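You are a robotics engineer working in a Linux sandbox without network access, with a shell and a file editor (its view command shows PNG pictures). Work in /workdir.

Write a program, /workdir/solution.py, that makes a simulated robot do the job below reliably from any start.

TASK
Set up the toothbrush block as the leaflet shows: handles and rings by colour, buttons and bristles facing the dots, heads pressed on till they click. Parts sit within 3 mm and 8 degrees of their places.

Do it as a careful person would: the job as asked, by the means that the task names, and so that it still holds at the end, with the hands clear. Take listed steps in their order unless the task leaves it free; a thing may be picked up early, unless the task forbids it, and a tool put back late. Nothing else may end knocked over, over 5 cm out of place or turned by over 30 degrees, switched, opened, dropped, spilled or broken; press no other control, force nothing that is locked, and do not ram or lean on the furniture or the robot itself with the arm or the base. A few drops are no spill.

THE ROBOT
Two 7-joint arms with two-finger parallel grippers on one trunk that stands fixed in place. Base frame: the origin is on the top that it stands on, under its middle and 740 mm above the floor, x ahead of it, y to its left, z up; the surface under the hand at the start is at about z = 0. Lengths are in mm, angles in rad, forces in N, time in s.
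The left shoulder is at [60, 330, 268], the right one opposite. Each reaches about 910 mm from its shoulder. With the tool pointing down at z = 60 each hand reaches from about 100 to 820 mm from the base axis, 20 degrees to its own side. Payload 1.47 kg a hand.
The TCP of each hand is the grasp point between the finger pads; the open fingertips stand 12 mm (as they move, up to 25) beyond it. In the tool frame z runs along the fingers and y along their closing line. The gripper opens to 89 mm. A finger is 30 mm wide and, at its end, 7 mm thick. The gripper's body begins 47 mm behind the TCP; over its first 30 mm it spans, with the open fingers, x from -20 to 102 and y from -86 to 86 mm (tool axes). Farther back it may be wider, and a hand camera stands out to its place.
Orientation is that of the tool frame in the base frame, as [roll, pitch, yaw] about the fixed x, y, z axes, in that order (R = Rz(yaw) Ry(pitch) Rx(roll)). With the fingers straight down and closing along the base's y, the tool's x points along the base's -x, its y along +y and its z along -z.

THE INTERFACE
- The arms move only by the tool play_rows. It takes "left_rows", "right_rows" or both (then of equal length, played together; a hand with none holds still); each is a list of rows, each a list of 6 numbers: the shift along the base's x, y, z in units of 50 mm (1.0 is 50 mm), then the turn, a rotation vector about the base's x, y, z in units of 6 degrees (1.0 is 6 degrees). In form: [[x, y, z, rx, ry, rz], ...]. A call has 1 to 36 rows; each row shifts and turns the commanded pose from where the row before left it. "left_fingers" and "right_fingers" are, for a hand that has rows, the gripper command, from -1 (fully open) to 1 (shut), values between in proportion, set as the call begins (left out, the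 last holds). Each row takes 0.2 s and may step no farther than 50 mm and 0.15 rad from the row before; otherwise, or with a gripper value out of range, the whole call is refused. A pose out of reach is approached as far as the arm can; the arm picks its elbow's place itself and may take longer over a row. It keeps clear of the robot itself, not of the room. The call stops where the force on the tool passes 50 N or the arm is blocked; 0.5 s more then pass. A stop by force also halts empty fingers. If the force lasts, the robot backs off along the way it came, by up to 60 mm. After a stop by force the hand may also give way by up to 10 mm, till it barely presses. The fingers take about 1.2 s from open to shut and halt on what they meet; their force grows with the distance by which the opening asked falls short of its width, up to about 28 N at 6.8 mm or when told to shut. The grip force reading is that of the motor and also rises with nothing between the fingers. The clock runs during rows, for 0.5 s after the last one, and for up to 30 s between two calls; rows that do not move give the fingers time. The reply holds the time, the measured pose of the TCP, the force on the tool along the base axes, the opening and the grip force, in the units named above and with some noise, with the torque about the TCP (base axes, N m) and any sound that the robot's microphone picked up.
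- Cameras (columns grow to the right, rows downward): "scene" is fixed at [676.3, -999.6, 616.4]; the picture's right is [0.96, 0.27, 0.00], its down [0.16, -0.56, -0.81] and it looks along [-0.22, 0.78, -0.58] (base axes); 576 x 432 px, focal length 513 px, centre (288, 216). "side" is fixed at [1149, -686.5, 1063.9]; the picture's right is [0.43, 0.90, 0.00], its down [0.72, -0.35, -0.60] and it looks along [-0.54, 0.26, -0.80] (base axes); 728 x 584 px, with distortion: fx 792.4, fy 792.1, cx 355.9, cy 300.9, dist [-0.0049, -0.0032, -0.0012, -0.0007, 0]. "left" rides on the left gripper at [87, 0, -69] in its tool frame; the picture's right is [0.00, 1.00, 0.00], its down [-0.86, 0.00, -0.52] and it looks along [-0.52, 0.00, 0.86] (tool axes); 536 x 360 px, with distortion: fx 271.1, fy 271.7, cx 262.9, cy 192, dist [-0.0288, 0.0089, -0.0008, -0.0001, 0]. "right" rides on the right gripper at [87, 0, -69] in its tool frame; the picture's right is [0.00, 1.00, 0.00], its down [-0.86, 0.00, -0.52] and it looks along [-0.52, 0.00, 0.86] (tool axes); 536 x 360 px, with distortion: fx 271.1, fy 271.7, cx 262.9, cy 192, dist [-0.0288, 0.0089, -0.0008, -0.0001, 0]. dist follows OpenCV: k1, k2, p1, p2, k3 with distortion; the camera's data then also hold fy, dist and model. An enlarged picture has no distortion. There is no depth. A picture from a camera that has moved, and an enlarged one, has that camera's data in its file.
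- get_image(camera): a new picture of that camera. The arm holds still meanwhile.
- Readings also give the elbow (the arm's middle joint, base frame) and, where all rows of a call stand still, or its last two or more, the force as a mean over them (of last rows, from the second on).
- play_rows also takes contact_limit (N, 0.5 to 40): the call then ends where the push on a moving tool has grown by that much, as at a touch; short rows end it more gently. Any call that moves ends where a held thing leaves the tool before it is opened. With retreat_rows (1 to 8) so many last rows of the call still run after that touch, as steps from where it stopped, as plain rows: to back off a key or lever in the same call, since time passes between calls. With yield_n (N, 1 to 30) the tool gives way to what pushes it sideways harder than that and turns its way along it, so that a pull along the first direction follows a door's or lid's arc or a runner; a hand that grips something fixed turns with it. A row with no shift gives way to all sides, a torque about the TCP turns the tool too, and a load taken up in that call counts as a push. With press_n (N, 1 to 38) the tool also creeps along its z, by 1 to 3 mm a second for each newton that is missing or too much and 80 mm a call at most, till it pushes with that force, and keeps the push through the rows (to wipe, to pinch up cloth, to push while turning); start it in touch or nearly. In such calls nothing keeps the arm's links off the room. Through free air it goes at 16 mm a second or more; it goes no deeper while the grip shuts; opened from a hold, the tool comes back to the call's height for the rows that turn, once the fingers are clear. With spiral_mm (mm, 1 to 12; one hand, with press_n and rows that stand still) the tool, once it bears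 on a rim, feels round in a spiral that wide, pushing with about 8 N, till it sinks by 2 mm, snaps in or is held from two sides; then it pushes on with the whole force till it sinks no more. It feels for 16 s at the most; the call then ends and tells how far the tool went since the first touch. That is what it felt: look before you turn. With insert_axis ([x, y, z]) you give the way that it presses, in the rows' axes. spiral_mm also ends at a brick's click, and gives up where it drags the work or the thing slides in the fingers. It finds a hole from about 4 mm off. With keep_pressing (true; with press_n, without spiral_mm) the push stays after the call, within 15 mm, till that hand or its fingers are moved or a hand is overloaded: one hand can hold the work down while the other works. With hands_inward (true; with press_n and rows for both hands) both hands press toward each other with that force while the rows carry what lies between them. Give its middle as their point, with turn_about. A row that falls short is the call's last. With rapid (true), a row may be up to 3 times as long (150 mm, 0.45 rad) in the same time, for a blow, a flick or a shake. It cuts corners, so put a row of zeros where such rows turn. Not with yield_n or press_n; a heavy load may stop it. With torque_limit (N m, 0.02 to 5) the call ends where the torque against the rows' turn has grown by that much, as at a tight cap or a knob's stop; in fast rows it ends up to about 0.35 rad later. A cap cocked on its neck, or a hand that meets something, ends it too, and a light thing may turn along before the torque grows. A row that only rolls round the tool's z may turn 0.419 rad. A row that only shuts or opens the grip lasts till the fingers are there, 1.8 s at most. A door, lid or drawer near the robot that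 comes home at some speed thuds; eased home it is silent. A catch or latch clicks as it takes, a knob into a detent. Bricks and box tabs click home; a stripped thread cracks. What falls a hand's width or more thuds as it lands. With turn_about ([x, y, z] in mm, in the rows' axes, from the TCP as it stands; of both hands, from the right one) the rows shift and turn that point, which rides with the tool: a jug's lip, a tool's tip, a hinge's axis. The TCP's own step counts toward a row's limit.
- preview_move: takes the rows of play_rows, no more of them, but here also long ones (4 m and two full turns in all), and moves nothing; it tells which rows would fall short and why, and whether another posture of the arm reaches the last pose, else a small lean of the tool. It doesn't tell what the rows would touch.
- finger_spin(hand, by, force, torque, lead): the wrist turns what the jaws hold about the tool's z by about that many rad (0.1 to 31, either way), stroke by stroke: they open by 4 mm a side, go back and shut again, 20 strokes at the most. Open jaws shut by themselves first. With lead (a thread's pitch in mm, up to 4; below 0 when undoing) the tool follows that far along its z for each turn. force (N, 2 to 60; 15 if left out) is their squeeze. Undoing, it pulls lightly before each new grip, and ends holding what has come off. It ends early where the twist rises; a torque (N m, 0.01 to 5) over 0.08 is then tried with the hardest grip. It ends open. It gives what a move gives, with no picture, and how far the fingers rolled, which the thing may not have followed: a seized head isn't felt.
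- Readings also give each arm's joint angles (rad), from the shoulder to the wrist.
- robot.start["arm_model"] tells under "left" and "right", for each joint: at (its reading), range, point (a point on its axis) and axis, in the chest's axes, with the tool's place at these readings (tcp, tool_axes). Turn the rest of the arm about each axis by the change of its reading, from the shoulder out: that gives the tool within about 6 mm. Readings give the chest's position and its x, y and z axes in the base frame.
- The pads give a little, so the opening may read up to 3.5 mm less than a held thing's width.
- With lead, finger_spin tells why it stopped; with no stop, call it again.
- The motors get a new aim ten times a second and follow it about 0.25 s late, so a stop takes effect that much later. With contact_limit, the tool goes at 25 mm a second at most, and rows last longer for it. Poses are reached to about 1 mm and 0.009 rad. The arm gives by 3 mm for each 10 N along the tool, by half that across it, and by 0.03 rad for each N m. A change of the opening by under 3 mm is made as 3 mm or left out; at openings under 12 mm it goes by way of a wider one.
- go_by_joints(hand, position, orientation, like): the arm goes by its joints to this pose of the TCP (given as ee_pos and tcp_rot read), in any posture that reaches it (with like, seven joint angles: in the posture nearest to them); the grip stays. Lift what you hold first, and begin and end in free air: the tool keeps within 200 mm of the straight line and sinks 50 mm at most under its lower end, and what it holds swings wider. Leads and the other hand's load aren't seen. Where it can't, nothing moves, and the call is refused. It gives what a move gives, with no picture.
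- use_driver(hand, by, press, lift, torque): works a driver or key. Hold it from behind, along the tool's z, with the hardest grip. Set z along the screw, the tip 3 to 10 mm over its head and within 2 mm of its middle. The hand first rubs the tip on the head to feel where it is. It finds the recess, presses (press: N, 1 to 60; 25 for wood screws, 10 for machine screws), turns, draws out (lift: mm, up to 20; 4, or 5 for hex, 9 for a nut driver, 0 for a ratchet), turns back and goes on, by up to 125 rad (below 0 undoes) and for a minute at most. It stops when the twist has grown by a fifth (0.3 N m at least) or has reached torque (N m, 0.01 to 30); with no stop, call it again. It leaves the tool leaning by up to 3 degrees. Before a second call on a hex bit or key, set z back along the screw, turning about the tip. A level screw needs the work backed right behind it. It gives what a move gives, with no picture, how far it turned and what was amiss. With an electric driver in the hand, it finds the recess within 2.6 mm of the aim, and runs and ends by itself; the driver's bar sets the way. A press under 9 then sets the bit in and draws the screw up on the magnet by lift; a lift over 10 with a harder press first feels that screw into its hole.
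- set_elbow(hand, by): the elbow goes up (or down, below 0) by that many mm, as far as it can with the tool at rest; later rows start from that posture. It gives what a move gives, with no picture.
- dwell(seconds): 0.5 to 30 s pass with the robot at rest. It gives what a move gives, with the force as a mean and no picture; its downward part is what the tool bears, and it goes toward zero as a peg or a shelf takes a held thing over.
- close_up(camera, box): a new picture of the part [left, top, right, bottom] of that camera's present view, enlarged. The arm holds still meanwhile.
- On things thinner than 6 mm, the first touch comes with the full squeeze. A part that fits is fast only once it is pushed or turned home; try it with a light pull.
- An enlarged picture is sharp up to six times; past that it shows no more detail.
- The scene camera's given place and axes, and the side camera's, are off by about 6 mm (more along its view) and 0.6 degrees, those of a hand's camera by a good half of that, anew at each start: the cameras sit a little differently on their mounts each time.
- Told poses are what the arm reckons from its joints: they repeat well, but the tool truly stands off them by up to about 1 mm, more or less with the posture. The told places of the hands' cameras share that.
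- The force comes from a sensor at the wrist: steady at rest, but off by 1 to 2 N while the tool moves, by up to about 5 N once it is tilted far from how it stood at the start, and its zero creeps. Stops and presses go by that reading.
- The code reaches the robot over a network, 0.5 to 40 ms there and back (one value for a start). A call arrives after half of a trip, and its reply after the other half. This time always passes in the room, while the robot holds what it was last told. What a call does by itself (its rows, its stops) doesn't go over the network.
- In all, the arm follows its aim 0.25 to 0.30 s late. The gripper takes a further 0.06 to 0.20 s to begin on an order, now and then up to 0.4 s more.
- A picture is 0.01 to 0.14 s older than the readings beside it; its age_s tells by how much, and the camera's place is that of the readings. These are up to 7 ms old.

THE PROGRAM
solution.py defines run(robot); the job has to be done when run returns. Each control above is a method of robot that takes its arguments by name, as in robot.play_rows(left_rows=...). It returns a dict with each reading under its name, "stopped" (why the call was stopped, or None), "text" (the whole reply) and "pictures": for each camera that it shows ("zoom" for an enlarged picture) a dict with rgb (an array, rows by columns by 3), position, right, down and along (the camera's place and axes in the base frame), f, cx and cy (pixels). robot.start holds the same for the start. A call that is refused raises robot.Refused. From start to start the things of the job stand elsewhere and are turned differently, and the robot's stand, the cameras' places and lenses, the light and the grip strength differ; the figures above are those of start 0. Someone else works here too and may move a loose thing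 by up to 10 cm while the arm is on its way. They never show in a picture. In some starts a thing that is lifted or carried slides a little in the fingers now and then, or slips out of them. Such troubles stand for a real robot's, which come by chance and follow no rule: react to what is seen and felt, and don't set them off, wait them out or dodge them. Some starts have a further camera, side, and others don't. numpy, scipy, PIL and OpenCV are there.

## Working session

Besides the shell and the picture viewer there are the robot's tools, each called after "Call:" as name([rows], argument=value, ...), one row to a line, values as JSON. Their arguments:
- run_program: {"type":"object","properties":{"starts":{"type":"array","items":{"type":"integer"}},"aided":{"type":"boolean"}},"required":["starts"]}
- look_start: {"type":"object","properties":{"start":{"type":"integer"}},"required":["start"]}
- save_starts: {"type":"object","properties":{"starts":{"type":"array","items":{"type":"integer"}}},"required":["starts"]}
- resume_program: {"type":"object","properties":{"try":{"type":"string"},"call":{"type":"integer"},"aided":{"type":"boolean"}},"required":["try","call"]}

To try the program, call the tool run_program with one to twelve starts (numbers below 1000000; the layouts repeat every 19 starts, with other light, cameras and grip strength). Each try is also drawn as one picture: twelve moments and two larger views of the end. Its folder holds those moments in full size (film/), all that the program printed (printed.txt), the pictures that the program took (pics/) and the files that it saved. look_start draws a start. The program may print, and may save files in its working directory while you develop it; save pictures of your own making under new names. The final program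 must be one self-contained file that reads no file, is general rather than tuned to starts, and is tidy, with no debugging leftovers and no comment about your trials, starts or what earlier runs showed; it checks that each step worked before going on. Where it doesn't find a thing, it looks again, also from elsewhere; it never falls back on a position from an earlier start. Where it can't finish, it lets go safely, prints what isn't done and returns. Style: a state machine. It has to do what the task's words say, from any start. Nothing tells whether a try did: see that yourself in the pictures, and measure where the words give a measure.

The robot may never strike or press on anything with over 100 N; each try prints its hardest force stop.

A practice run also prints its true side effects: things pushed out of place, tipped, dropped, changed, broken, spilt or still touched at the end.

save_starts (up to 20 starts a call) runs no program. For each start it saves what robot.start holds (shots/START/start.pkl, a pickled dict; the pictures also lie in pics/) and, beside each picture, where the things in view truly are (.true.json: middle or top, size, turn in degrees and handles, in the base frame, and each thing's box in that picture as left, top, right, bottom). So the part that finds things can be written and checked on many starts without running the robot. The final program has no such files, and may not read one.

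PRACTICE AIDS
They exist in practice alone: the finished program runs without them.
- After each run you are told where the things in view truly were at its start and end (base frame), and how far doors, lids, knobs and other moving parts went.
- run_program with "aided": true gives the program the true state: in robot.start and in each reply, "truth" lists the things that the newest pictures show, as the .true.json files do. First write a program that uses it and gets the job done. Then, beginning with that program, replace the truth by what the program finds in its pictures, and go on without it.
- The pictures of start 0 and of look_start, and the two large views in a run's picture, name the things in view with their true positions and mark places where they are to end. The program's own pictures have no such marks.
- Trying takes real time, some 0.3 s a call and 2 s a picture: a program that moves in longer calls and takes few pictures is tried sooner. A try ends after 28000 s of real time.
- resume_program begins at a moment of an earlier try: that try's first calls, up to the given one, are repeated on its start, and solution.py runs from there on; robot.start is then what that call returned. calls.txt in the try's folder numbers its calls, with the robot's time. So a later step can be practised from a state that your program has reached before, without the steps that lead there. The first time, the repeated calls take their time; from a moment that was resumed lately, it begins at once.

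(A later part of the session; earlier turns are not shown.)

```bash
cd /workdir && ls && wc -l src/* && cat build.sh && cat src/g_job.py
```

```text
build.sh
cases
cat3.py
dev.py
dg.py
e.py
ed.py
mkcases.py
mont.py
o27.pkl
o34.pkl
o38.pkl
o41.pkl
o43.pkl
ok.py
pics
pr.sh
rect.py
replay.py
ring7.npy
runs
s1.txt
s2.txt
sb.sh
seq.py
shots
sim.py
solution.py
solution_034.py
src
src_016
src_023
src_025
src_029
src_030
src_033
src_034
src_042
start0
stress.py
t1.py
t10.py
t11.py
t12.py
t13.py
t14.py
t2.py
t20.py
t21.py
t22.py
t23.py
t24.py
t25.py
t26.py
t27.py
t28.py
t29.py
t3.py
t30.py
t31.py
t32.py
t33.py
t34.py
t35.py
t36.py
t37.py
t38.py
t39.py
t4.py
t40.py
t41.py
t42.py
t43.py
t44.py
t45.py
t46.py
t47.py
t48.py
t49.py
t5.py
t50.py
t51.py
t52.py
t53.py
t54.py
t55.py
t56.py
t57.py
t58.py
t59.py
t6.py
t60.py
t61.py
t62.py
t63.py
t64.py
t65.py
t66.py
t67.py
t7.py
t8.py
t9.py
tab.py
truth.py
unused.py
x_cfg.py
x_dev.py
x_drop.py
x_exp.py
x_flip.py
x_move.py
x_survey.py
xbase.py
   160 src/a_head.py
   293 src/b_shapes.py
   433 src/c_vision.py
   258 src/d_motion.py
   244 src/e_eyes.py
   206 src/f_plan.py
   442 src/g_job.py
  2036 total
cd /workdir; cat src/[a-y]_*.py $1 > solution.py; python3 -c "import solution"


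# --------------------------------------------------------------------------- the job

PRESS_OPENING = 44.0
MOST_TURN = 30 * DEG
MOST_ATTEMPTS = 14      # for one part
MOST_SETBACKS = 30


class State(enum.Enum):
    ORIENT = "orient"
    SURVEY = "survey"
    MEASURE = "measure"
    PLAN = "make_plan"
    PICK = "pick"
    PLACE = "place"
    PRESS = "press"
    TURN = "turn"
    CLEAR = "clear"
    DRAG = "drag"
    REVIEW = "review"
    RECOVER = "recover"
    FINISH = "finish"
    END = None


class Job:
    """The state machine.  Each state is a method that returns the next state, or raises a Setback."""

    def __init__(self, robot):
        self.robot = robot
        self.leaflet, self.block, self.rack = Thing("leaflet", LEAFLET), Thing("block", BLOCK), Thing("rack", RACK)
        holes = {name: frame((x, 0, HOLE_FLOOR)) for name, (x, _) in HOLES.items()}
        handles = [Thing(f"{colour} handle", HANDLE, colour, self.block, holes[colour]) for colour in ("teal", "pink")]
        rings = [Thing(f"{on.colour} ring", RING, on.colour, on, frame(UP * SHOULDER)) for on in handles]
        self.heads = [Thing(f"{on.colour} brush's head", HEAD, "", on, frame(UP * COLLAR_TOP)) for on in handles]
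        covers = [Thing(f"{on.base.colour} brush's cover", COVER, "", on, frame(UP * COVER_FOOT)) for on in self.heads]
        others = [Thing(name, kind, "", self.block, holes[name]) for name, kind in (("tube", TUBE), ("beaker", BEAKER))]
        self.parts = handles + rings + self.heads + covers + others
        self.arms = [Arm(robot, name) for name in HANDS]
        self.room = Room(self.arms, [self.leaflet, self.block, self.rack, *self.parts])
        self.eyes, self.planner = Eyes(robot, self.room), Planner(self.room)
        self.part = self.plan = self.arm = None
        self.askew = 0.0        # the turn that the part still needs to be rid of
        self.setbacks = 0

    def run(self):
        state = State.ORIENT
        while state is not State.END:
            try:
                state = getattr(self, state.value)()
            except Exception as trouble:
                print(f"{state.name}: {trouble}")
                state = self.set_back(state, trouble)
        undone = [part.name for part in self.parts if not part.done]
        print("Not done: " + ", ".join(undone) if undone else "The block is set up.")

    def set_back(self, state, trouble):
        """Notes what went wrong in a state, and gives the state to go on with."""
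        if isinstance(trouble, Lost):
            self.forget(trouble.thing, refuted=state is State.MEASURE)
        elif self.plan and state in (State.PICK, State.PLACE, State.TURN):
            self.planner.tried.append(self.plan)
        self.setbacks += 1
        if state is State.FINISH:
            return State.END
        return State.RECOVER if self.setbacks < MOST_SETBACKS else State.FINISH

    def forget(self, thing, refuted=False):
        """Marks a thing as still to be found, and with a part all that was set on it."""
        for part in self.parts:
            aloft = part.pose is not None and part.pose[2, 3] > SHOULDER
            if part.base is thing is not self.block and aloft and part is not self.arm.load:
                self.forget(part)
        if thing.pose is not None:
            near = thing.base and thing.base.pose is not None and length((thing.pose - thing.goal())[:2, 3]) < 20
            thing.maybe_seated = thing.done or bool(near) and not refuted
            thing.ghost = thing.solids() if near else ()
            thing.refuted += (thing.middle(),) * refuted
            thing.last_seen, thing.pose, thing.done = thing.pose, None, False

    def take_up(self, *things):
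        """Chooses the arm that is nearer to the things, with a liking for one whose camera is calibrated."""
        def reach(arm):
            return max(length((thing.middle() - arm.chain.shoulder)[:2]) for thing in things) - 120 * arm.calibrated
        return self.use(min(self.arms, key=reach))

    def use(self, arm):
        self.arm = arm
        if not arm.calibrated:
            self.eyes.calibrate(arm, self.block)
        return arm

    def orient(self):
        """Raises the hands over all that stands on the table, and finds the leaflet and the block."""
        for arm in self.arms:
            arm.shift(UP * max(350 - arm.pose[2, 3], 2))
            if self.setbacks:
                self.room.follow(arm, np.append(arm.joints[:6], wrapped(arm.joints[6] + 1.8, 5.6)))
        views = self.eyes.fixed() + [self.eyes.wide(arm) for arm in self.arms]
        for thing in (self.leaflet, self.block):
            if thing.pose is None:
                self.eyes.spot_large(thing, views)
            if thing.pose is None:
                raise Setback(f"the {thing.name} is not in sight")
        self.room.fence(self.leaflet)
        self.room.choose_rests()
        for arm in self.arms:
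            arm.calibrated = False
        self.reseat()
        self.take_up(self.block)
        self.reseat()
        return State.SURVEY

    def reseat(self):
        """What stands in the block has gone along with it."""
        for part in self.parts:
            if part.done:
                part.pose = part.goal()

    def missing(self):
        """The parts that have to be searched for, the large ones first."""
        parts = [part for part in self.parts if part.pose is None and not part.maybe_seated]
        return sorted(parts, key=lambda part: (part.kind is HEAD, -part.kind.height))

    def survey(self):
        """Looks all over the table for the parts whose places are not known, first near where they were."""
        for part in self.missing():
            if part.kind in (HANDLE, TUBE) and part.lifted and not part.hunted:
                part.hunted = True
                self.eyes.hunt(self.take_up(replace(part, pose=part.last_seen)), part)
            part.hunted = part.pose is not None
        if missing := self.missing():
            near = self.block.pose if missing[0].last_seen is None else missing[0].last_seen
            for count, arm in enumerate(self.eyes.lookouts(near[:3, 3] * (1, 1, 0))):
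                view = self.eyes.wide(arm)
                for _, alike in itertools.groupby(missing, lambda part: (part.kind, part.colour)):
                    self.look_for(arm, view, list(alike), thoroughly=count >= 3)
                if not (missing := self.missing()):
                    break
            else:
                for part in missing:
                    part.maybe_seated = part.lifted
                self.setbacks += 6
                raise Setback("not found: " + ", ".join(part.name for part in missing))
        if self.rack.pose is None and all(head.pose is not None and not head.attempts for head in self.heads):
            self.eyes.spot_rack(self.take_up(*self.heads), self.rack, self.heads)
        self.room.choose_rests()
        return State.MEASURE

    def look_for(self, arm, view, alike, thoroughly):
        """A part is expected to stand as it was laid out, unless it has been lifted."""
        kind, lifted = alike[0].kind, any(part.lifted for part in alike)
        usual = RACK_TOP if kind is HEAD and not lifted else 0.0
        if thoroughly or lifted:
            for level in dict.fromkeys((usual, 0.0, RACK_TOP, BLOCK_TOP)):
                self.eyes.spot_parts(arm, view, alike, [raised(standing(kind), level), raised(fallen(kind), level)])
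        else:
            self.eyes.spot_parts(arm, view, alike, [raised(standing(kind), usual)])

    def twist(self, part):
        """How far a part is turned from the way in which the block faces."""
        return wrapped(yaw_of(part.pose) - yaw_of(self.block.pose), part.kind.period) if part.kind.period else 0.0

    def measure(self):
        """Measures the part that the leaflet names next, and decides what it still needs."""
        part = self.part = next((part for part in self.parts if not part.done), None)
        if part is None:
            return State.REVIEW
        if part.maybe_seated:
            part.pose, part.maybe_seated = part.goal(), False
        pose = self.eyes.measure(self.take_up(part, part.base), part)
        part.pose = settled(part, pose)
        miss = apply(pose - part.goal(), UP * part.kind.height / 2)
        if length(miss[:2]) < 5 and miss[2] < -3.5:
            raise Lost(part)
        self.askew = self.twist(part)
        if part.kind is HEAD and pose[2, 3] > SHOULDER:
            need = self.need_of_head(miss)
        elif length(miss) > 2.8 or tilt_of(pose) > 7 * DEG or abs(self.askew) > MOST_TURN:
            need = State.PLAN
        else:
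            need = State.TURN if abs(self.askew) > self.tolerance() else None
        if need:
            part.attempts += 1
            return need if part.attempts <= MOST_ATTEMPTS else State.FINISH
        part.done, self.planner.tried = True, []
        return State.MEASURE

    def need_of_head(self, miss):
        """A head is lined up with its handle before it is pressed home; from then on the two turn as one."""
        head, handle = self.part, self.part.base
        if miss[2] > CLICK_TRAVEL - 2 and tilt_of(head.pose) > 5 * DEG:
            return State.PLAN
        if length(miss[:2]) > 6:
            raise Lost(handle)
        if head.attempts > 1:
            handle.pose = settled(handle, self.eyes.measure(self.arm, handle))
        head.clicked = head.clicked and miss[2] < 2.8
        twists = np.array([self.twist(head), self.twist(handle)])
        if not head.clicked:
            self.askew = wrapped(twists[0] - twists[1])
            return State.TURN if abs(self.askew) > self.tolerance() else State.PRESS
        self.askew = twists.mean()
        return State.TURN if np.abs(twists).max() > self.tolerance() and abs(self.askew) > 1.5 * DEG else None

    def tolerance(self):
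        return min(2.4 + 0.6 * self.part.attempts, 7) * DEG

    def make_plan(self):
        return State.PICK if self.choose_plan() else State.CLEAR

    def clear(self):
        """Sets aside a loose part that crowds the one to be taken.  With none there, a low part is dragged clear."""
        part, balls = self.part, carried(self.part.pose[None], self.part.kind.balls())
        room = {other: gaps(balls, other.solids())[0] for other in self.parts if other is not part and not other.done}
        for other in sorted((other for other in room if room[other] < 25), key=room.get):
            self.part, other.pose = other, settled(other, self.eyes.measure(self.arm, other))
            if self.choose_plan(aside=True):
                return State.PICK
        if part.corners()[:, 2].max() > 2 * BLOCK_TOP + 5:
            raise Setback(f"there is no way to take the {part.name}")
        self.part = part
        return State.DRAG

    def choose_plan(self, aside=False):
        """Plans to take the part to its place or else to a free spot of the table; tells whether there is a way."""
        spots, plans = self.planner.free_spots(self.part, self.block, self.leaflet), []
        for arm in (self.arm, self.room.other(self.arm)):
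            if not plans or plans[0].cost > 5:
                plan = None if aside else self.planner.to_seat(arm, self.part)
                plan = plan or self.planner.to_table(arm, self.part, spots)
                plans += [plan] * bool(plan)
        if plans:
            self.plan = min(plans, key=lambda plan: plan.cost + 1.5 * (plan.arm is not self.arm))
            self.use(self.plan.arm)
        return bool(plans)

    def pick(self):
        arm, part = self.arm, self.part
        self.room.travel(arm, self.plan.over_part)
        over = arm.pose
        arm.take(part, self.grasp())
        arm.glide(raised(arm.pose, LIFT_OFF + 4), step=4)
        arm.glide(shifted(arm.pose, (over - arm.pose)[:3, 3]))
        return State.PLACE

    def grasp(self):
        """Goes down by sight and shuts the fingers on the part; gives its pose in the tool frame."""
        arm, part, plan = self.arm, self.part, self.plan
        arm.fingers(plan.hold.opening)
        self.eyes.touch_up(arm, part)
        tips = carried((part.pose @ plan.grip)[None], finger_balls(plan.hold.opening))[0]
        arm.glide(raised(part.pose @ plan.grip, part.corners()[:, 2].max() + 14 - tips[:, 2].min()), contact_limit=10)
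        self.eyes.touch_up(arm, part)
        tool = part.pose @ plan.grip
        arm.glide(raised(tool, arm.pose[2, 3] - tool[2, 3]))
        arm.glide(raised(tool, 4), step=3, contact_limit=5)
        arm.home_in(np.zeros(3), tool[:3, 3] + 3 * UP, 0.6)
        growth = fingertips(plan.hold.width) - fingertips(plan.hold.opening)
        if arm.move(raised(tool, -1), step=0.6, contact_limit=3) and growth > 1:
            arm.shift(growth * UP)
        load_pose = inverse(arm.pose) @ part.pose
        arm.fingers(0)
        if abs(arm.opening - plan.hold.width) > 5:
            raise Setback(f"the fingers closed to {arm.opening} mm on the {part.name}")
        return load_pose

    def place(self):
        arm, part, plan = self.arm, self.part, self.plan
        self.room.travel(arm, plan.over_goal)
        if plan.base:
            self.insert()
        else:
            self.set_down(plan.goal)
            self.planner.tried.append(plan)
        if plan.base and part.kind is HEAD:
            self.stick_on()
        self.let_go()
        return State.MEASURE

    def stick_on(self):
        """Pushes a head so far that it holds on its shaft, and stops short of the click."""
        arm, home = self.arm, self.part.goal()[2, 3]
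        for limit in (18, 24, 30):
            arm.shift(UP * min(home + 4.5 - arm.load_foot()[2], -1), step=1.2, contact_limit=limit)
            if arm.load_foot()[2] < home + CLICK_TRAVEL - 2:
                return
        raise Setback(f"the {self.part.name} does not go onto its shaft")

    def insert(self):
        """Lines the held part up over its seat by sight and lowers it till it bears."""
        arm, lead, plan = self.arm, self.part.kind.lead, self.plan
        for count, aside in enumerate([*np.zeros((3, 3)), *circle(1.2, 0, 5)]):
            if count < 2:
                self.line_up(lead + 30)
                self.line_up(lead + 4)
            else:
                arm.shift(2.5 * UP)
                self.eyes.see_load(arm, plan.base, plan.goal[:3, 3] + lead * UP, True)
            over = arm.load_foot()[2] - plan.goal[2, 3]
            arm.home_in(arm.load_pose[:3, 3], plan.goal[:3, 3] + aside + over * UP, 0.35)
            bears = arm.shift(-UP * (over + 9), step=1.0, contact_limit=4)
            if bears and arm.load_foot()[2] - plan.goal[2, 3] < (3.2 if self.part.kind in (RING, HEAD) else 10):
                return
        raise Setback(f"the {self.part.name} does not go into its seat")

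    def line_up(self, height):
        arm, plan = self.arm, self.plan
        arm.glide(raised(plan.goal, height) @ inverse(arm.load_pose), contact_limit=8)
        self.eyes.see_load(arm, plan.base, plan.goal[:3, 3] + self.part.kind.lead * UP, False)

    def set_down(self, goal):
        arm = self.arm
        arm.glide(raised(goal, 30) @ inverse(arm.load_pose), contact_limit=8)
        self.eyes.see_load(arm, None, goal[:3, 3], False)
        arm.move(raised(goal, 8) @ inverse(arm.load_pose), step=3, contact_limit=4)
        if not arm.shift(-20 * UP, step=0.8, contact_limit=3):
            raise Setback(f"nothing bears the {arm.load.name}")
        arm.load_pose = inverse(arm.pose) @ raised(arm.pose @ arm.load_pose, goal[2, 3] - arm.load_foot()[2])

    def let_go(self):
        """Opens the fingers and lifts the hand clear of what stands below it."""
        arm = self.arm
        if arm.load:
            arm.unload()
        arm.fingers(max(arm.opening, self.plan.hold.opening if self.plan else 0))
        tops = [CRUISE] + [part.corners()[:, 2].max() + 25 for part in self.parts if part.pose is not None]
        tips = carried(arm.pose[None], finger_balls(arm.opening))[0]
        if (rise := max(tops) + 6 - tips[:, 2].min()) > 0:
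            arm.shift(UP * min(rise, 25), step=4)
            arm.shift(UP * max(rise - 25, 1))
        arm.fingers(FULL_OPENING)

    def press(self):
        """Pushes a head down with the palm, harder each time, till it clicks."""
        arm, head = self.arm, self.part
        home, over = self.planner.to_press(arm, head)
        self.room.travel(arm, over)
        arm.fingers(PRESS_OPENING)
        self.eyes.touch_up(arm, head)
        home[:2, 3] = head.pose[:2, 3]
        arm.glide(raised(home, arm.pose[2, 3] - home[2, 3]))
        arm.glide(raised(home, CLICK_TRAVEL + 8), contact_limit=6)
        for force in (12, 20, 27, 33, 38, 38):
            arm.shift(-UP * (arm.pose[2, 3] - home[2, 3] + 2), step=1.2, contact_limit=3)
            already_home = arm.pose[2, 3] - home[2, 3] < 1.5
            arm.play(np.zeros((8, 6)), press_n=force)
            head.clicked = arm.heard("snap") or already_home and force > 30
            if head.clicked:
                arm.play(np.zeros((3, 6)), press_n=15)
            arm.shift(3 * UP)
            arm.home_in(np.zeros(3), np.append(home[:2, 3], arm.pose[2, 3]), 0.5)
            if head.clicked:
                break
        else:
            raise Setback(f"the {head.name} does not click")
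        head.pose = raised(head.pose, (head.goal() - head.pose)[2, 3])
        self.let_go()
        return State.MEASURE

    def turn(self):
        """Turns a part in its seat.  A head that has not clicked is borne down on, so that its handle stays put."""
        if not self.choose_plan():
            raise Setback(f"there is no way to turn the {self.part.name}")
        arm, part = self.arm, self.part
        self.room.travel(arm, self.plan.over_part)
        self.grasp()
        bearing = {"press_n": 9} if part.kind is HEAD and not part.clicked else {}
        axis = (part.pose - arm.pose)[:3, 3].tolist()
        if bearing:
            arm.play(np.zeros((6, 6)), **bearing)
        arm.shift(np.zeros(3), -UP * np.clip(self.askew, -MOST_TURN, MOST_TURN), turn_about=axis, **bearing)
        self.let_go()
        return State.MEASURE

    def drag(self):
        """Draws a low part out into the open, with the tips of the shut fingers on its top."""
        arm, part = self.arm, self.part
        tool, over, way = self.planner.to_drag(arm, part)
        self.room.travel(arm, over)
        arm.fingers(0)
        arm.glide(raised(tool, 8), contact_limit=5)
        if not arm.shift(-16 * UP, step=0.6, contact_limit=3):
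            raise Lost(part)
        arm.shift(-1.5 * UP)
        arm.shift(way, step=2, yield_n=5)
        arm.shift(10 * UP, step=2)
        part.pose, part.lifted, self.plan = shifted(part.pose, 0.5 * way), True, None
        self.let_go()
        return State.MEASURE

    def review(self):
        """Makes sure that every thing still is where it was last measured.  A brush is judged by its top."""
        pose = self.eyes.confirm(self.take_up(self.block), self.block)
        if length(apply(pose, BLOCK.corners) - self.block.corners()).max() > 2.5:
            self.eyes.calibrate(self.arm, self.block)
            self.reseat()
        vouched = []
        for part in reversed(self.parts):
            if part.pose is not None and part not in vouched:
                vouched += self.planner.stack(part)
                try:
                    self.eyes.confirm(self.take_up(part), part)
                except Lost:
                    self.forget(part)
                    self.setbacks += 1
            elif part.maybe_seated and part.base.pose is not None:
                vouched += self.planner.stack(part.base)
        finished = all(part.done for part in self.parts) or self.setbacks > MOST_SETBACKS
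        return State.FINISH if finished else State.SURVEY

    def recover(self):
        """Puts back what the hand still holds, gets it clear and takes stock."""
        if self.arm is not None:
            if self.arm.load:
                self.put_back()
            self.let_go()
        oriented = self.block.pose is not None and any(arm.calibrated for arm in self.arms)
        return State.REVIEW if oriented else State.ORIENT

    def put_back(self):
        """Sets the held part down where it was taken or, failing that, straight below the hand."""
        arm = self.arm
        try:
            arm.fingers(0)
            arm.shift(UP * max(CRUISE + 60 - arm.load.lowest(arm.pose @ arm.load_pose), 1))
            self.room.travel(arm, self.plan.over_part)
            self.set_down(arm.load.last_seen)
        except Setback:
            if not arm.load:
                raise
            arm.shift(-UP * arm.load.lowest(arm.pose @ arm.load_pose), step=5, contact_limit=4)

    def finish(self):
        self.recover()
        return State.END


def run(robot):
    Job(robot).run()
```

```bash
cd /workdir && cat src/f_plan.py
```

```text
# --------------------------------------------------------------------------- planning grips

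@dataclass
class Plan:
    cost: float
    arm: Arm
    hold: Hold
    grip: np.ndarray        # the tool's pose in the part's frame
    over_part: np.ndarray   # the postures from which the hand goes straight down
    over_goal: np.ndarray
    base: Thing             # None where the part is only set down on the table, to be taken anew
    seat: np.ndarray        # the part's goal in the frame of that base

    @property
    def goal(self):
        return self.base.pose @ self.seat if self.base else self.seat


LIFT_OFF = 20.0
AZIMUTHS = np.arange(0, 360, 10) * DEG
ROLLS = np.arange(-40, 41, 10) * DEG
LEANS = np.array([0, 12, -12, 24, -24, 35, -35, 45, -45, 55, -55]) * DEG
MOST_LEAN = 58 * DEG


def standing_over(solids, level):
    return [solid for solid in solids if solid.pose[2, 3] + np.abs(solid.pose[2, :3]) @ solid.half > level]


class Planner:
    """Chooses grips that leave room for the hand both where a part is and where it goes."""

    def __init__(self, room):
        self.room = room
        self.tried = []     # plans that did not get the part into its seat; like ones are put last
        self.drags = []     # from where, and which way, parts have been dragged

    def descents(self, arm, tools, opening, rise, floor, watched, without, beside=(), slant=0.0):
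        """What it costs to go down to each tool pose, and the postures to start from.

        The fingers have to stay over the floor, and the camera should see the watched points.
        The fingers may enclose the solids named as beside them.  With a slant, the way comes
        from the side to which the hand leans, and only its last part is straight down.
        """
        def on_the_way(poses, height):
            return shifted(poses, height * UP - slant * max(height - LIFT_OFF, 0) * unit(poses[:, :3, 2] * (1, 1, 0)))

        taller, fingers = standing_over(self.room.solids(arm, without), floor + 1), finger_balls(opening)
        tips, body = carried(tools, fingers), carried(tools, BODY_BALLS)
        spare = np.where((tips[..., 2] - tips[..., 3]).min(1) > floor + 0.9, 50.0, 0.0)
        spare = np.minimum.reduce([spare, (body[..., 2] - body[..., 3]).min(1), 10 * gaps(body, beside)])
        for height in np.cumsum([0, 6, 7, 8, 10, 12, 14, 16, 18, 20, 22, 24, 26]):
            if not (still := spare > 1).any():
                break
            poses = on_the_way(tools[still], min(height, rise))
            spare[still] = np.minimum.reduce([spare[still], gaps(carried(poses, fingers), taller),
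                                              gaps(carried(poses, BODY_BALLS), taller) - 2])
        costs, postures, still = np.full(len(tools), np.inf), np.zeros((len(tools), 7)), spare > 1
        if still.any():
            low, usable = arm.postures(tools[still])
            high = low
            for height in np.linspace(0, rise, 5):
                high, also = arm.postures(on_the_way(tools[still], height), high)
                usable &= self.room.clearance(arm, high, BODY_BALLS, taller) > 3
            usable &= also & (np.abs(high - low).max(1) < 1.2)
            wrist, elbow, roll = np.abs(low[:, 6]), high[:, 3], np.abs(tools[still, 2, 1])
            strain = 2 * np.maximum(wrist - 2.2, 0) + 2 * np.maximum(0.95 - elbow, 0) + 0.05 * wrist + 4 * roll
            unseen = 1 - in_sight(raised(tools[still], 30), watched, taller, opening).mean(1)
            tried = sum(np.exp(-2 * length(high - posture) ** 2) for plan in self.tried if plan.arm is arm
                        for posture in (plan.over_part, plan.over_goal))
            costs[still] = np.where(usable, 10 / np.minimum(spare[still], 25) + strain + 2 * unseen + tried, np.inf)
            postures[still] = high
        return costs, postures

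    def stack(self, base):
        """A part, with the others that stand on the same axis."""
        return [thing for thing in self.room.things if thing.base and thing.pose is not None
                and base.kind is not BLOCK and length((thing.pose - base.pose)[:2, 3]) < 10]

    def picks(self, arm, part, most_lean=np.pi):
        """Ways to take a part, the plainest first: a cost, the hold, the grips' lean and azimuths, the descents."""
        tilt, floor = tilt_of(part.pose), part.lowest(part.pose)
        slants = [0.0, 0.6] if part.corners()[:, 2].max() < 40 else [0.0]
        if np.sin(tilt) < 0.14:
            fans, askew = [(AZIMUTHS, np.pi * round(tilt / np.pi))], 5 * DEG
        else:
            fans, askew = [(azimuth_of(side * part.pose[2, :3]) + ROLLS, -side * tilt) for side in (1, -1)], 15 * DEG
        choices = itertools.product(enumerate(part.kind.holds), LEANS, fans)
        choices = [(0.4 * rank + 1.5 * (abs(lean) + abs(lean + own)) + lean ** 2 + (lean + own) ** 2,
                    hold, wrapped(lean + own), azimuths) for (rank, hold), lean, (azimuths, own) in choices
                   if hold.spin is None or abs(np.cos(lean + own)) < (0.18 if hold.spin else 0.5)]
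        for cost, hold, lean, azimuths in sorted(choices, key=lambda choice: choice[0]):
            if hold.side is not None:
                azimuths = azimuths[np.abs(wrapped(azimuths - hold.side, np.pi)) < askew]
            for slant in slants if len(azimuths) and abs(lean) <= most_lean else ():
                costs, postures = self.descents(
                    arm, part.pose @ hold.grips(azimuths, lean), hold.opening, max(CRUISE - floor, 45),
                    floor, part.corners(), self.stack(part), part.solids(), slant)
                if np.isfinite(costs).any():
                    yield cost, hold, lean, azimuths, costs + 3 * slant, postures

    def to_seat(self, arm, part):
        """The best plan that takes a part straight to its place, or None."""
        seat, best = raised(part.seat, CLICK_TRAVEL * (part.kind is HEAD)), None
        goal = part.base.pose @ seat
        mouth = apply(goal, circle(part.kind.solids[0].half[0], part.kind.lead, 8))
        for cost, hold, lean, azimuths, pick_costs, over_part in self.picks(arm, part, MOST_LEAN):
            if best and best.cost < cost + 0.8:
                break
            others = azimuths[0] + AZIMUTHS
            costs, over_goal = self.descents(arm, goal @ hold.grips(others, lean), hold.opening,
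                                             max(CRUISE - goal[2, 3], part.kind.lead + 30), goal[2, 3], mouth,
                                             [part, *self.stack(part.base)])
            turns = others - azimuths[:, None]
            alike = np.abs(wrapped(turns, part.kind.period or 10 * DEG)) < DEG
            total = np.where(alike, cost + pick_costs[:, None] + costs, np.inf)
            i, j = np.unravel_index(total.argmin(), total.shape)
            if total[i, j] < (best.cost if best else np.inf):
                best = Plan(total[i, j], arm, hold, hold.grips(azimuths, lean)[i], over_part[i], over_goal[j],
                            part.base, spun(seat, turns[i, j]))
        return best

    def to_table(self, arm, part, spots, upright_only=False):
        """A plan that sets a part down at one of the spots, upright or so that it can be righted, or None."""
        tilts = [0, 20 * DEG, 40 * DEG] if part.kind is RING else [0]
        if part.kind is not RING and tilt_of(part.pose) > 1 and not upright_only:
            tilts.append(tilt_of(part.pose) if abs(part.pose[2, 2]) < 0.14 else np.pi / 2)
        picks = itertools.islice(self.picks(arm, part, MOST_LEAN + tilts[-1]), 100)
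        picks, useless = sorted(picks, key=lambda pick: pick[0] + pick[4].min()), set()
        for tilt, (cost, hold, lean, azimuths, pick_costs, over_part), spot in itertools.product(tilts, picks, spots):
            if abs(abs(lean) - tilt) > MOST_LEAN:
                continue
            i = pick_costs.argmin()
            grip = hold.grips(azimuths, lean)[i]
            goals = np.array([tool_down(azimuth, lean - np.sign(lean) * tilt) for azimuth in AZIMUTHS]) @ inverse(grip)
            middles = goals[:, :3, 3] + goals[:, :3, 2] * part.kind.height / 2
            goals = shifted(goals, (spot - middles) * (1, 1, 0) - UP * part.lowest(goals[0]))
            costs, over_goal = self.descents(arm, goals @ grip, hold.opening, CRUISE, 0, spot[None], [part])
            for j in np.argsort(costs)[:np.isfinite(costs).sum()]:
                if (lie := (*spot, j // 3, lean > 0)) in useless:
                    continue
                if tilt < 1 or all(self.can_right(arm, part, goals[k % len(goals)], spots) for k in (j - 1, j + 1, j)):
                    return Plan(cost + pick_costs[i] + costs[j] + 5, arm, hold, grip, over_part[i], over_goal[j],
                                None, goals[j])
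                useless.add(lie)
        return None

    def can_right(self, arm, part, pose, spots):
        """Whether a part could be stood up if it lay in that pose."""
        pose, part.pose = part.pose, pose
        plan, part.pose = self.to_table(arm, part, spots, upright_only=True), pose
        return plan is not None

    def free_spots(self, part, block, leaflet):
        """Clear places on the table to both sides of the block, in easy reach of the arm that is nearer to it."""
        arm = min(self.room.arms, key=lambda arm: length(block.middle() - arm.chain.shoulder))
        along = [(x, y, 0) for x in range(-330, 331, 30) for y in range(-120, 121, 30)]
        spots = apply(upright(*block.pose[:2, 3], 8, yaw_of(leaflet.pose)), along)
        room = np.min([solid.distance(spots) for solid in self.room.solids(arm, [part])], 0)
        reach = length((spots - arm.chain.shoulder)[:, :2])
        worth = np.minimum(room, 95) - 0.1 * length(spots - part.middle()) - np.maximum(np.abs(reach - 420) - 150, 0)
        chosen = []
        for spot in spots[room > 40][np.argsort(-worth[room > 40])]:
            if all(length(spot - other) > 80 for other in chosen):
                chosen.append(spot)
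        return chosen[:4]

    def to_press(self, arm, head):
        """The tool's pose with its palm on a head that is home, and the posture over it."""
        top = apply(head.goal(), UP * (HEAD.height - PALM))
        tools = np.array([shifted(tool_down(azimuth), top) for azimuth in AZIMUTHS])
        costs, postures = self.descents(arm, tools, PRESS_OPENING, 115, BLOCK_TOP, head.corners(),
                                        self.stack(head.base))
        if not np.isfinite(costs).any():
            raise Setback("there is no room to press the head on")
        return tools[costs.argmin()], postures[costs.argmin()]

    def ways_out(self, arm, part, in_vain):
        """The shifts that would bring a part into the open and into easy reach, the best one first."""
        ways, solids = circle(25, 0, 16), standing_over(self.room.solids(arm, [part]), part.lowest(part.pose) + 2)
        worth = sum(gaps(carried(np.array([shifted(part.pose, share * way) for way in ways]), part.kind.balls()),
                         solids) for share in (0.2, 0.5, 1))
        worth -= 0.2 * np.abs(length((part.middle() + ways - arm.chain.shoulder)[:, :2]) - 450)
        worth -= 10 * sum(length(ways - way) < 15 for way in in_vain)
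        return ways[np.argsort(-worth)][:8]

    def to_drag(self, arm, part):
        """The tool's pose with its shut fingers on a low part, the posture over it, and the way to draw it."""
        in_vain = [way for start, way in self.drags if length(start - part.middle()) < 5]
        skin = apply(part.pose, part.kind.edges[:, 0])
        tops = apply(part.pose, np.outer(np.roll((0.25, 0.6, 0.85), -len(in_vain)), part.kind.height * UP))
        tops[:, 2] = [skin[length((skin - top)[:, :2]) < 12, 2].max() for top in tops]
        choices = list(itertools.product(range(3), AZIMUTHS[::2], -LEANS[:9:2], range(4)))
        tools = np.array([shifted(tool_down(azimuth, lean), tops[rank])
                          @ frame((2 if quarter % 2 else 14 if lean else 8, 0, -fingertips(0)), quarter * np.pi / 2 * UP)
                          for rank, azimuth, lean, quarter in choices])
        starts, postures = self.descents(arm, tools, 0, CRUISE, 0, part.corners(), [part])
        starts += [2 * rank + 4 * lean for rank, _, lean, _ in choices]
        for way in self.ways_out(arm, part, in_vain):
            costs = starts + self.descents(arm, shifted(tools, way), 0, CRUISE, 0, part.corners(), [part])[0]
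            if np.isfinite(costs).any():
                self.drags.append((part.middle(), way))
                return tools[costs.argmin()], postures[costs.argmin()], way
        raise Setback(f"there is no way to get at the {part.name}")
```

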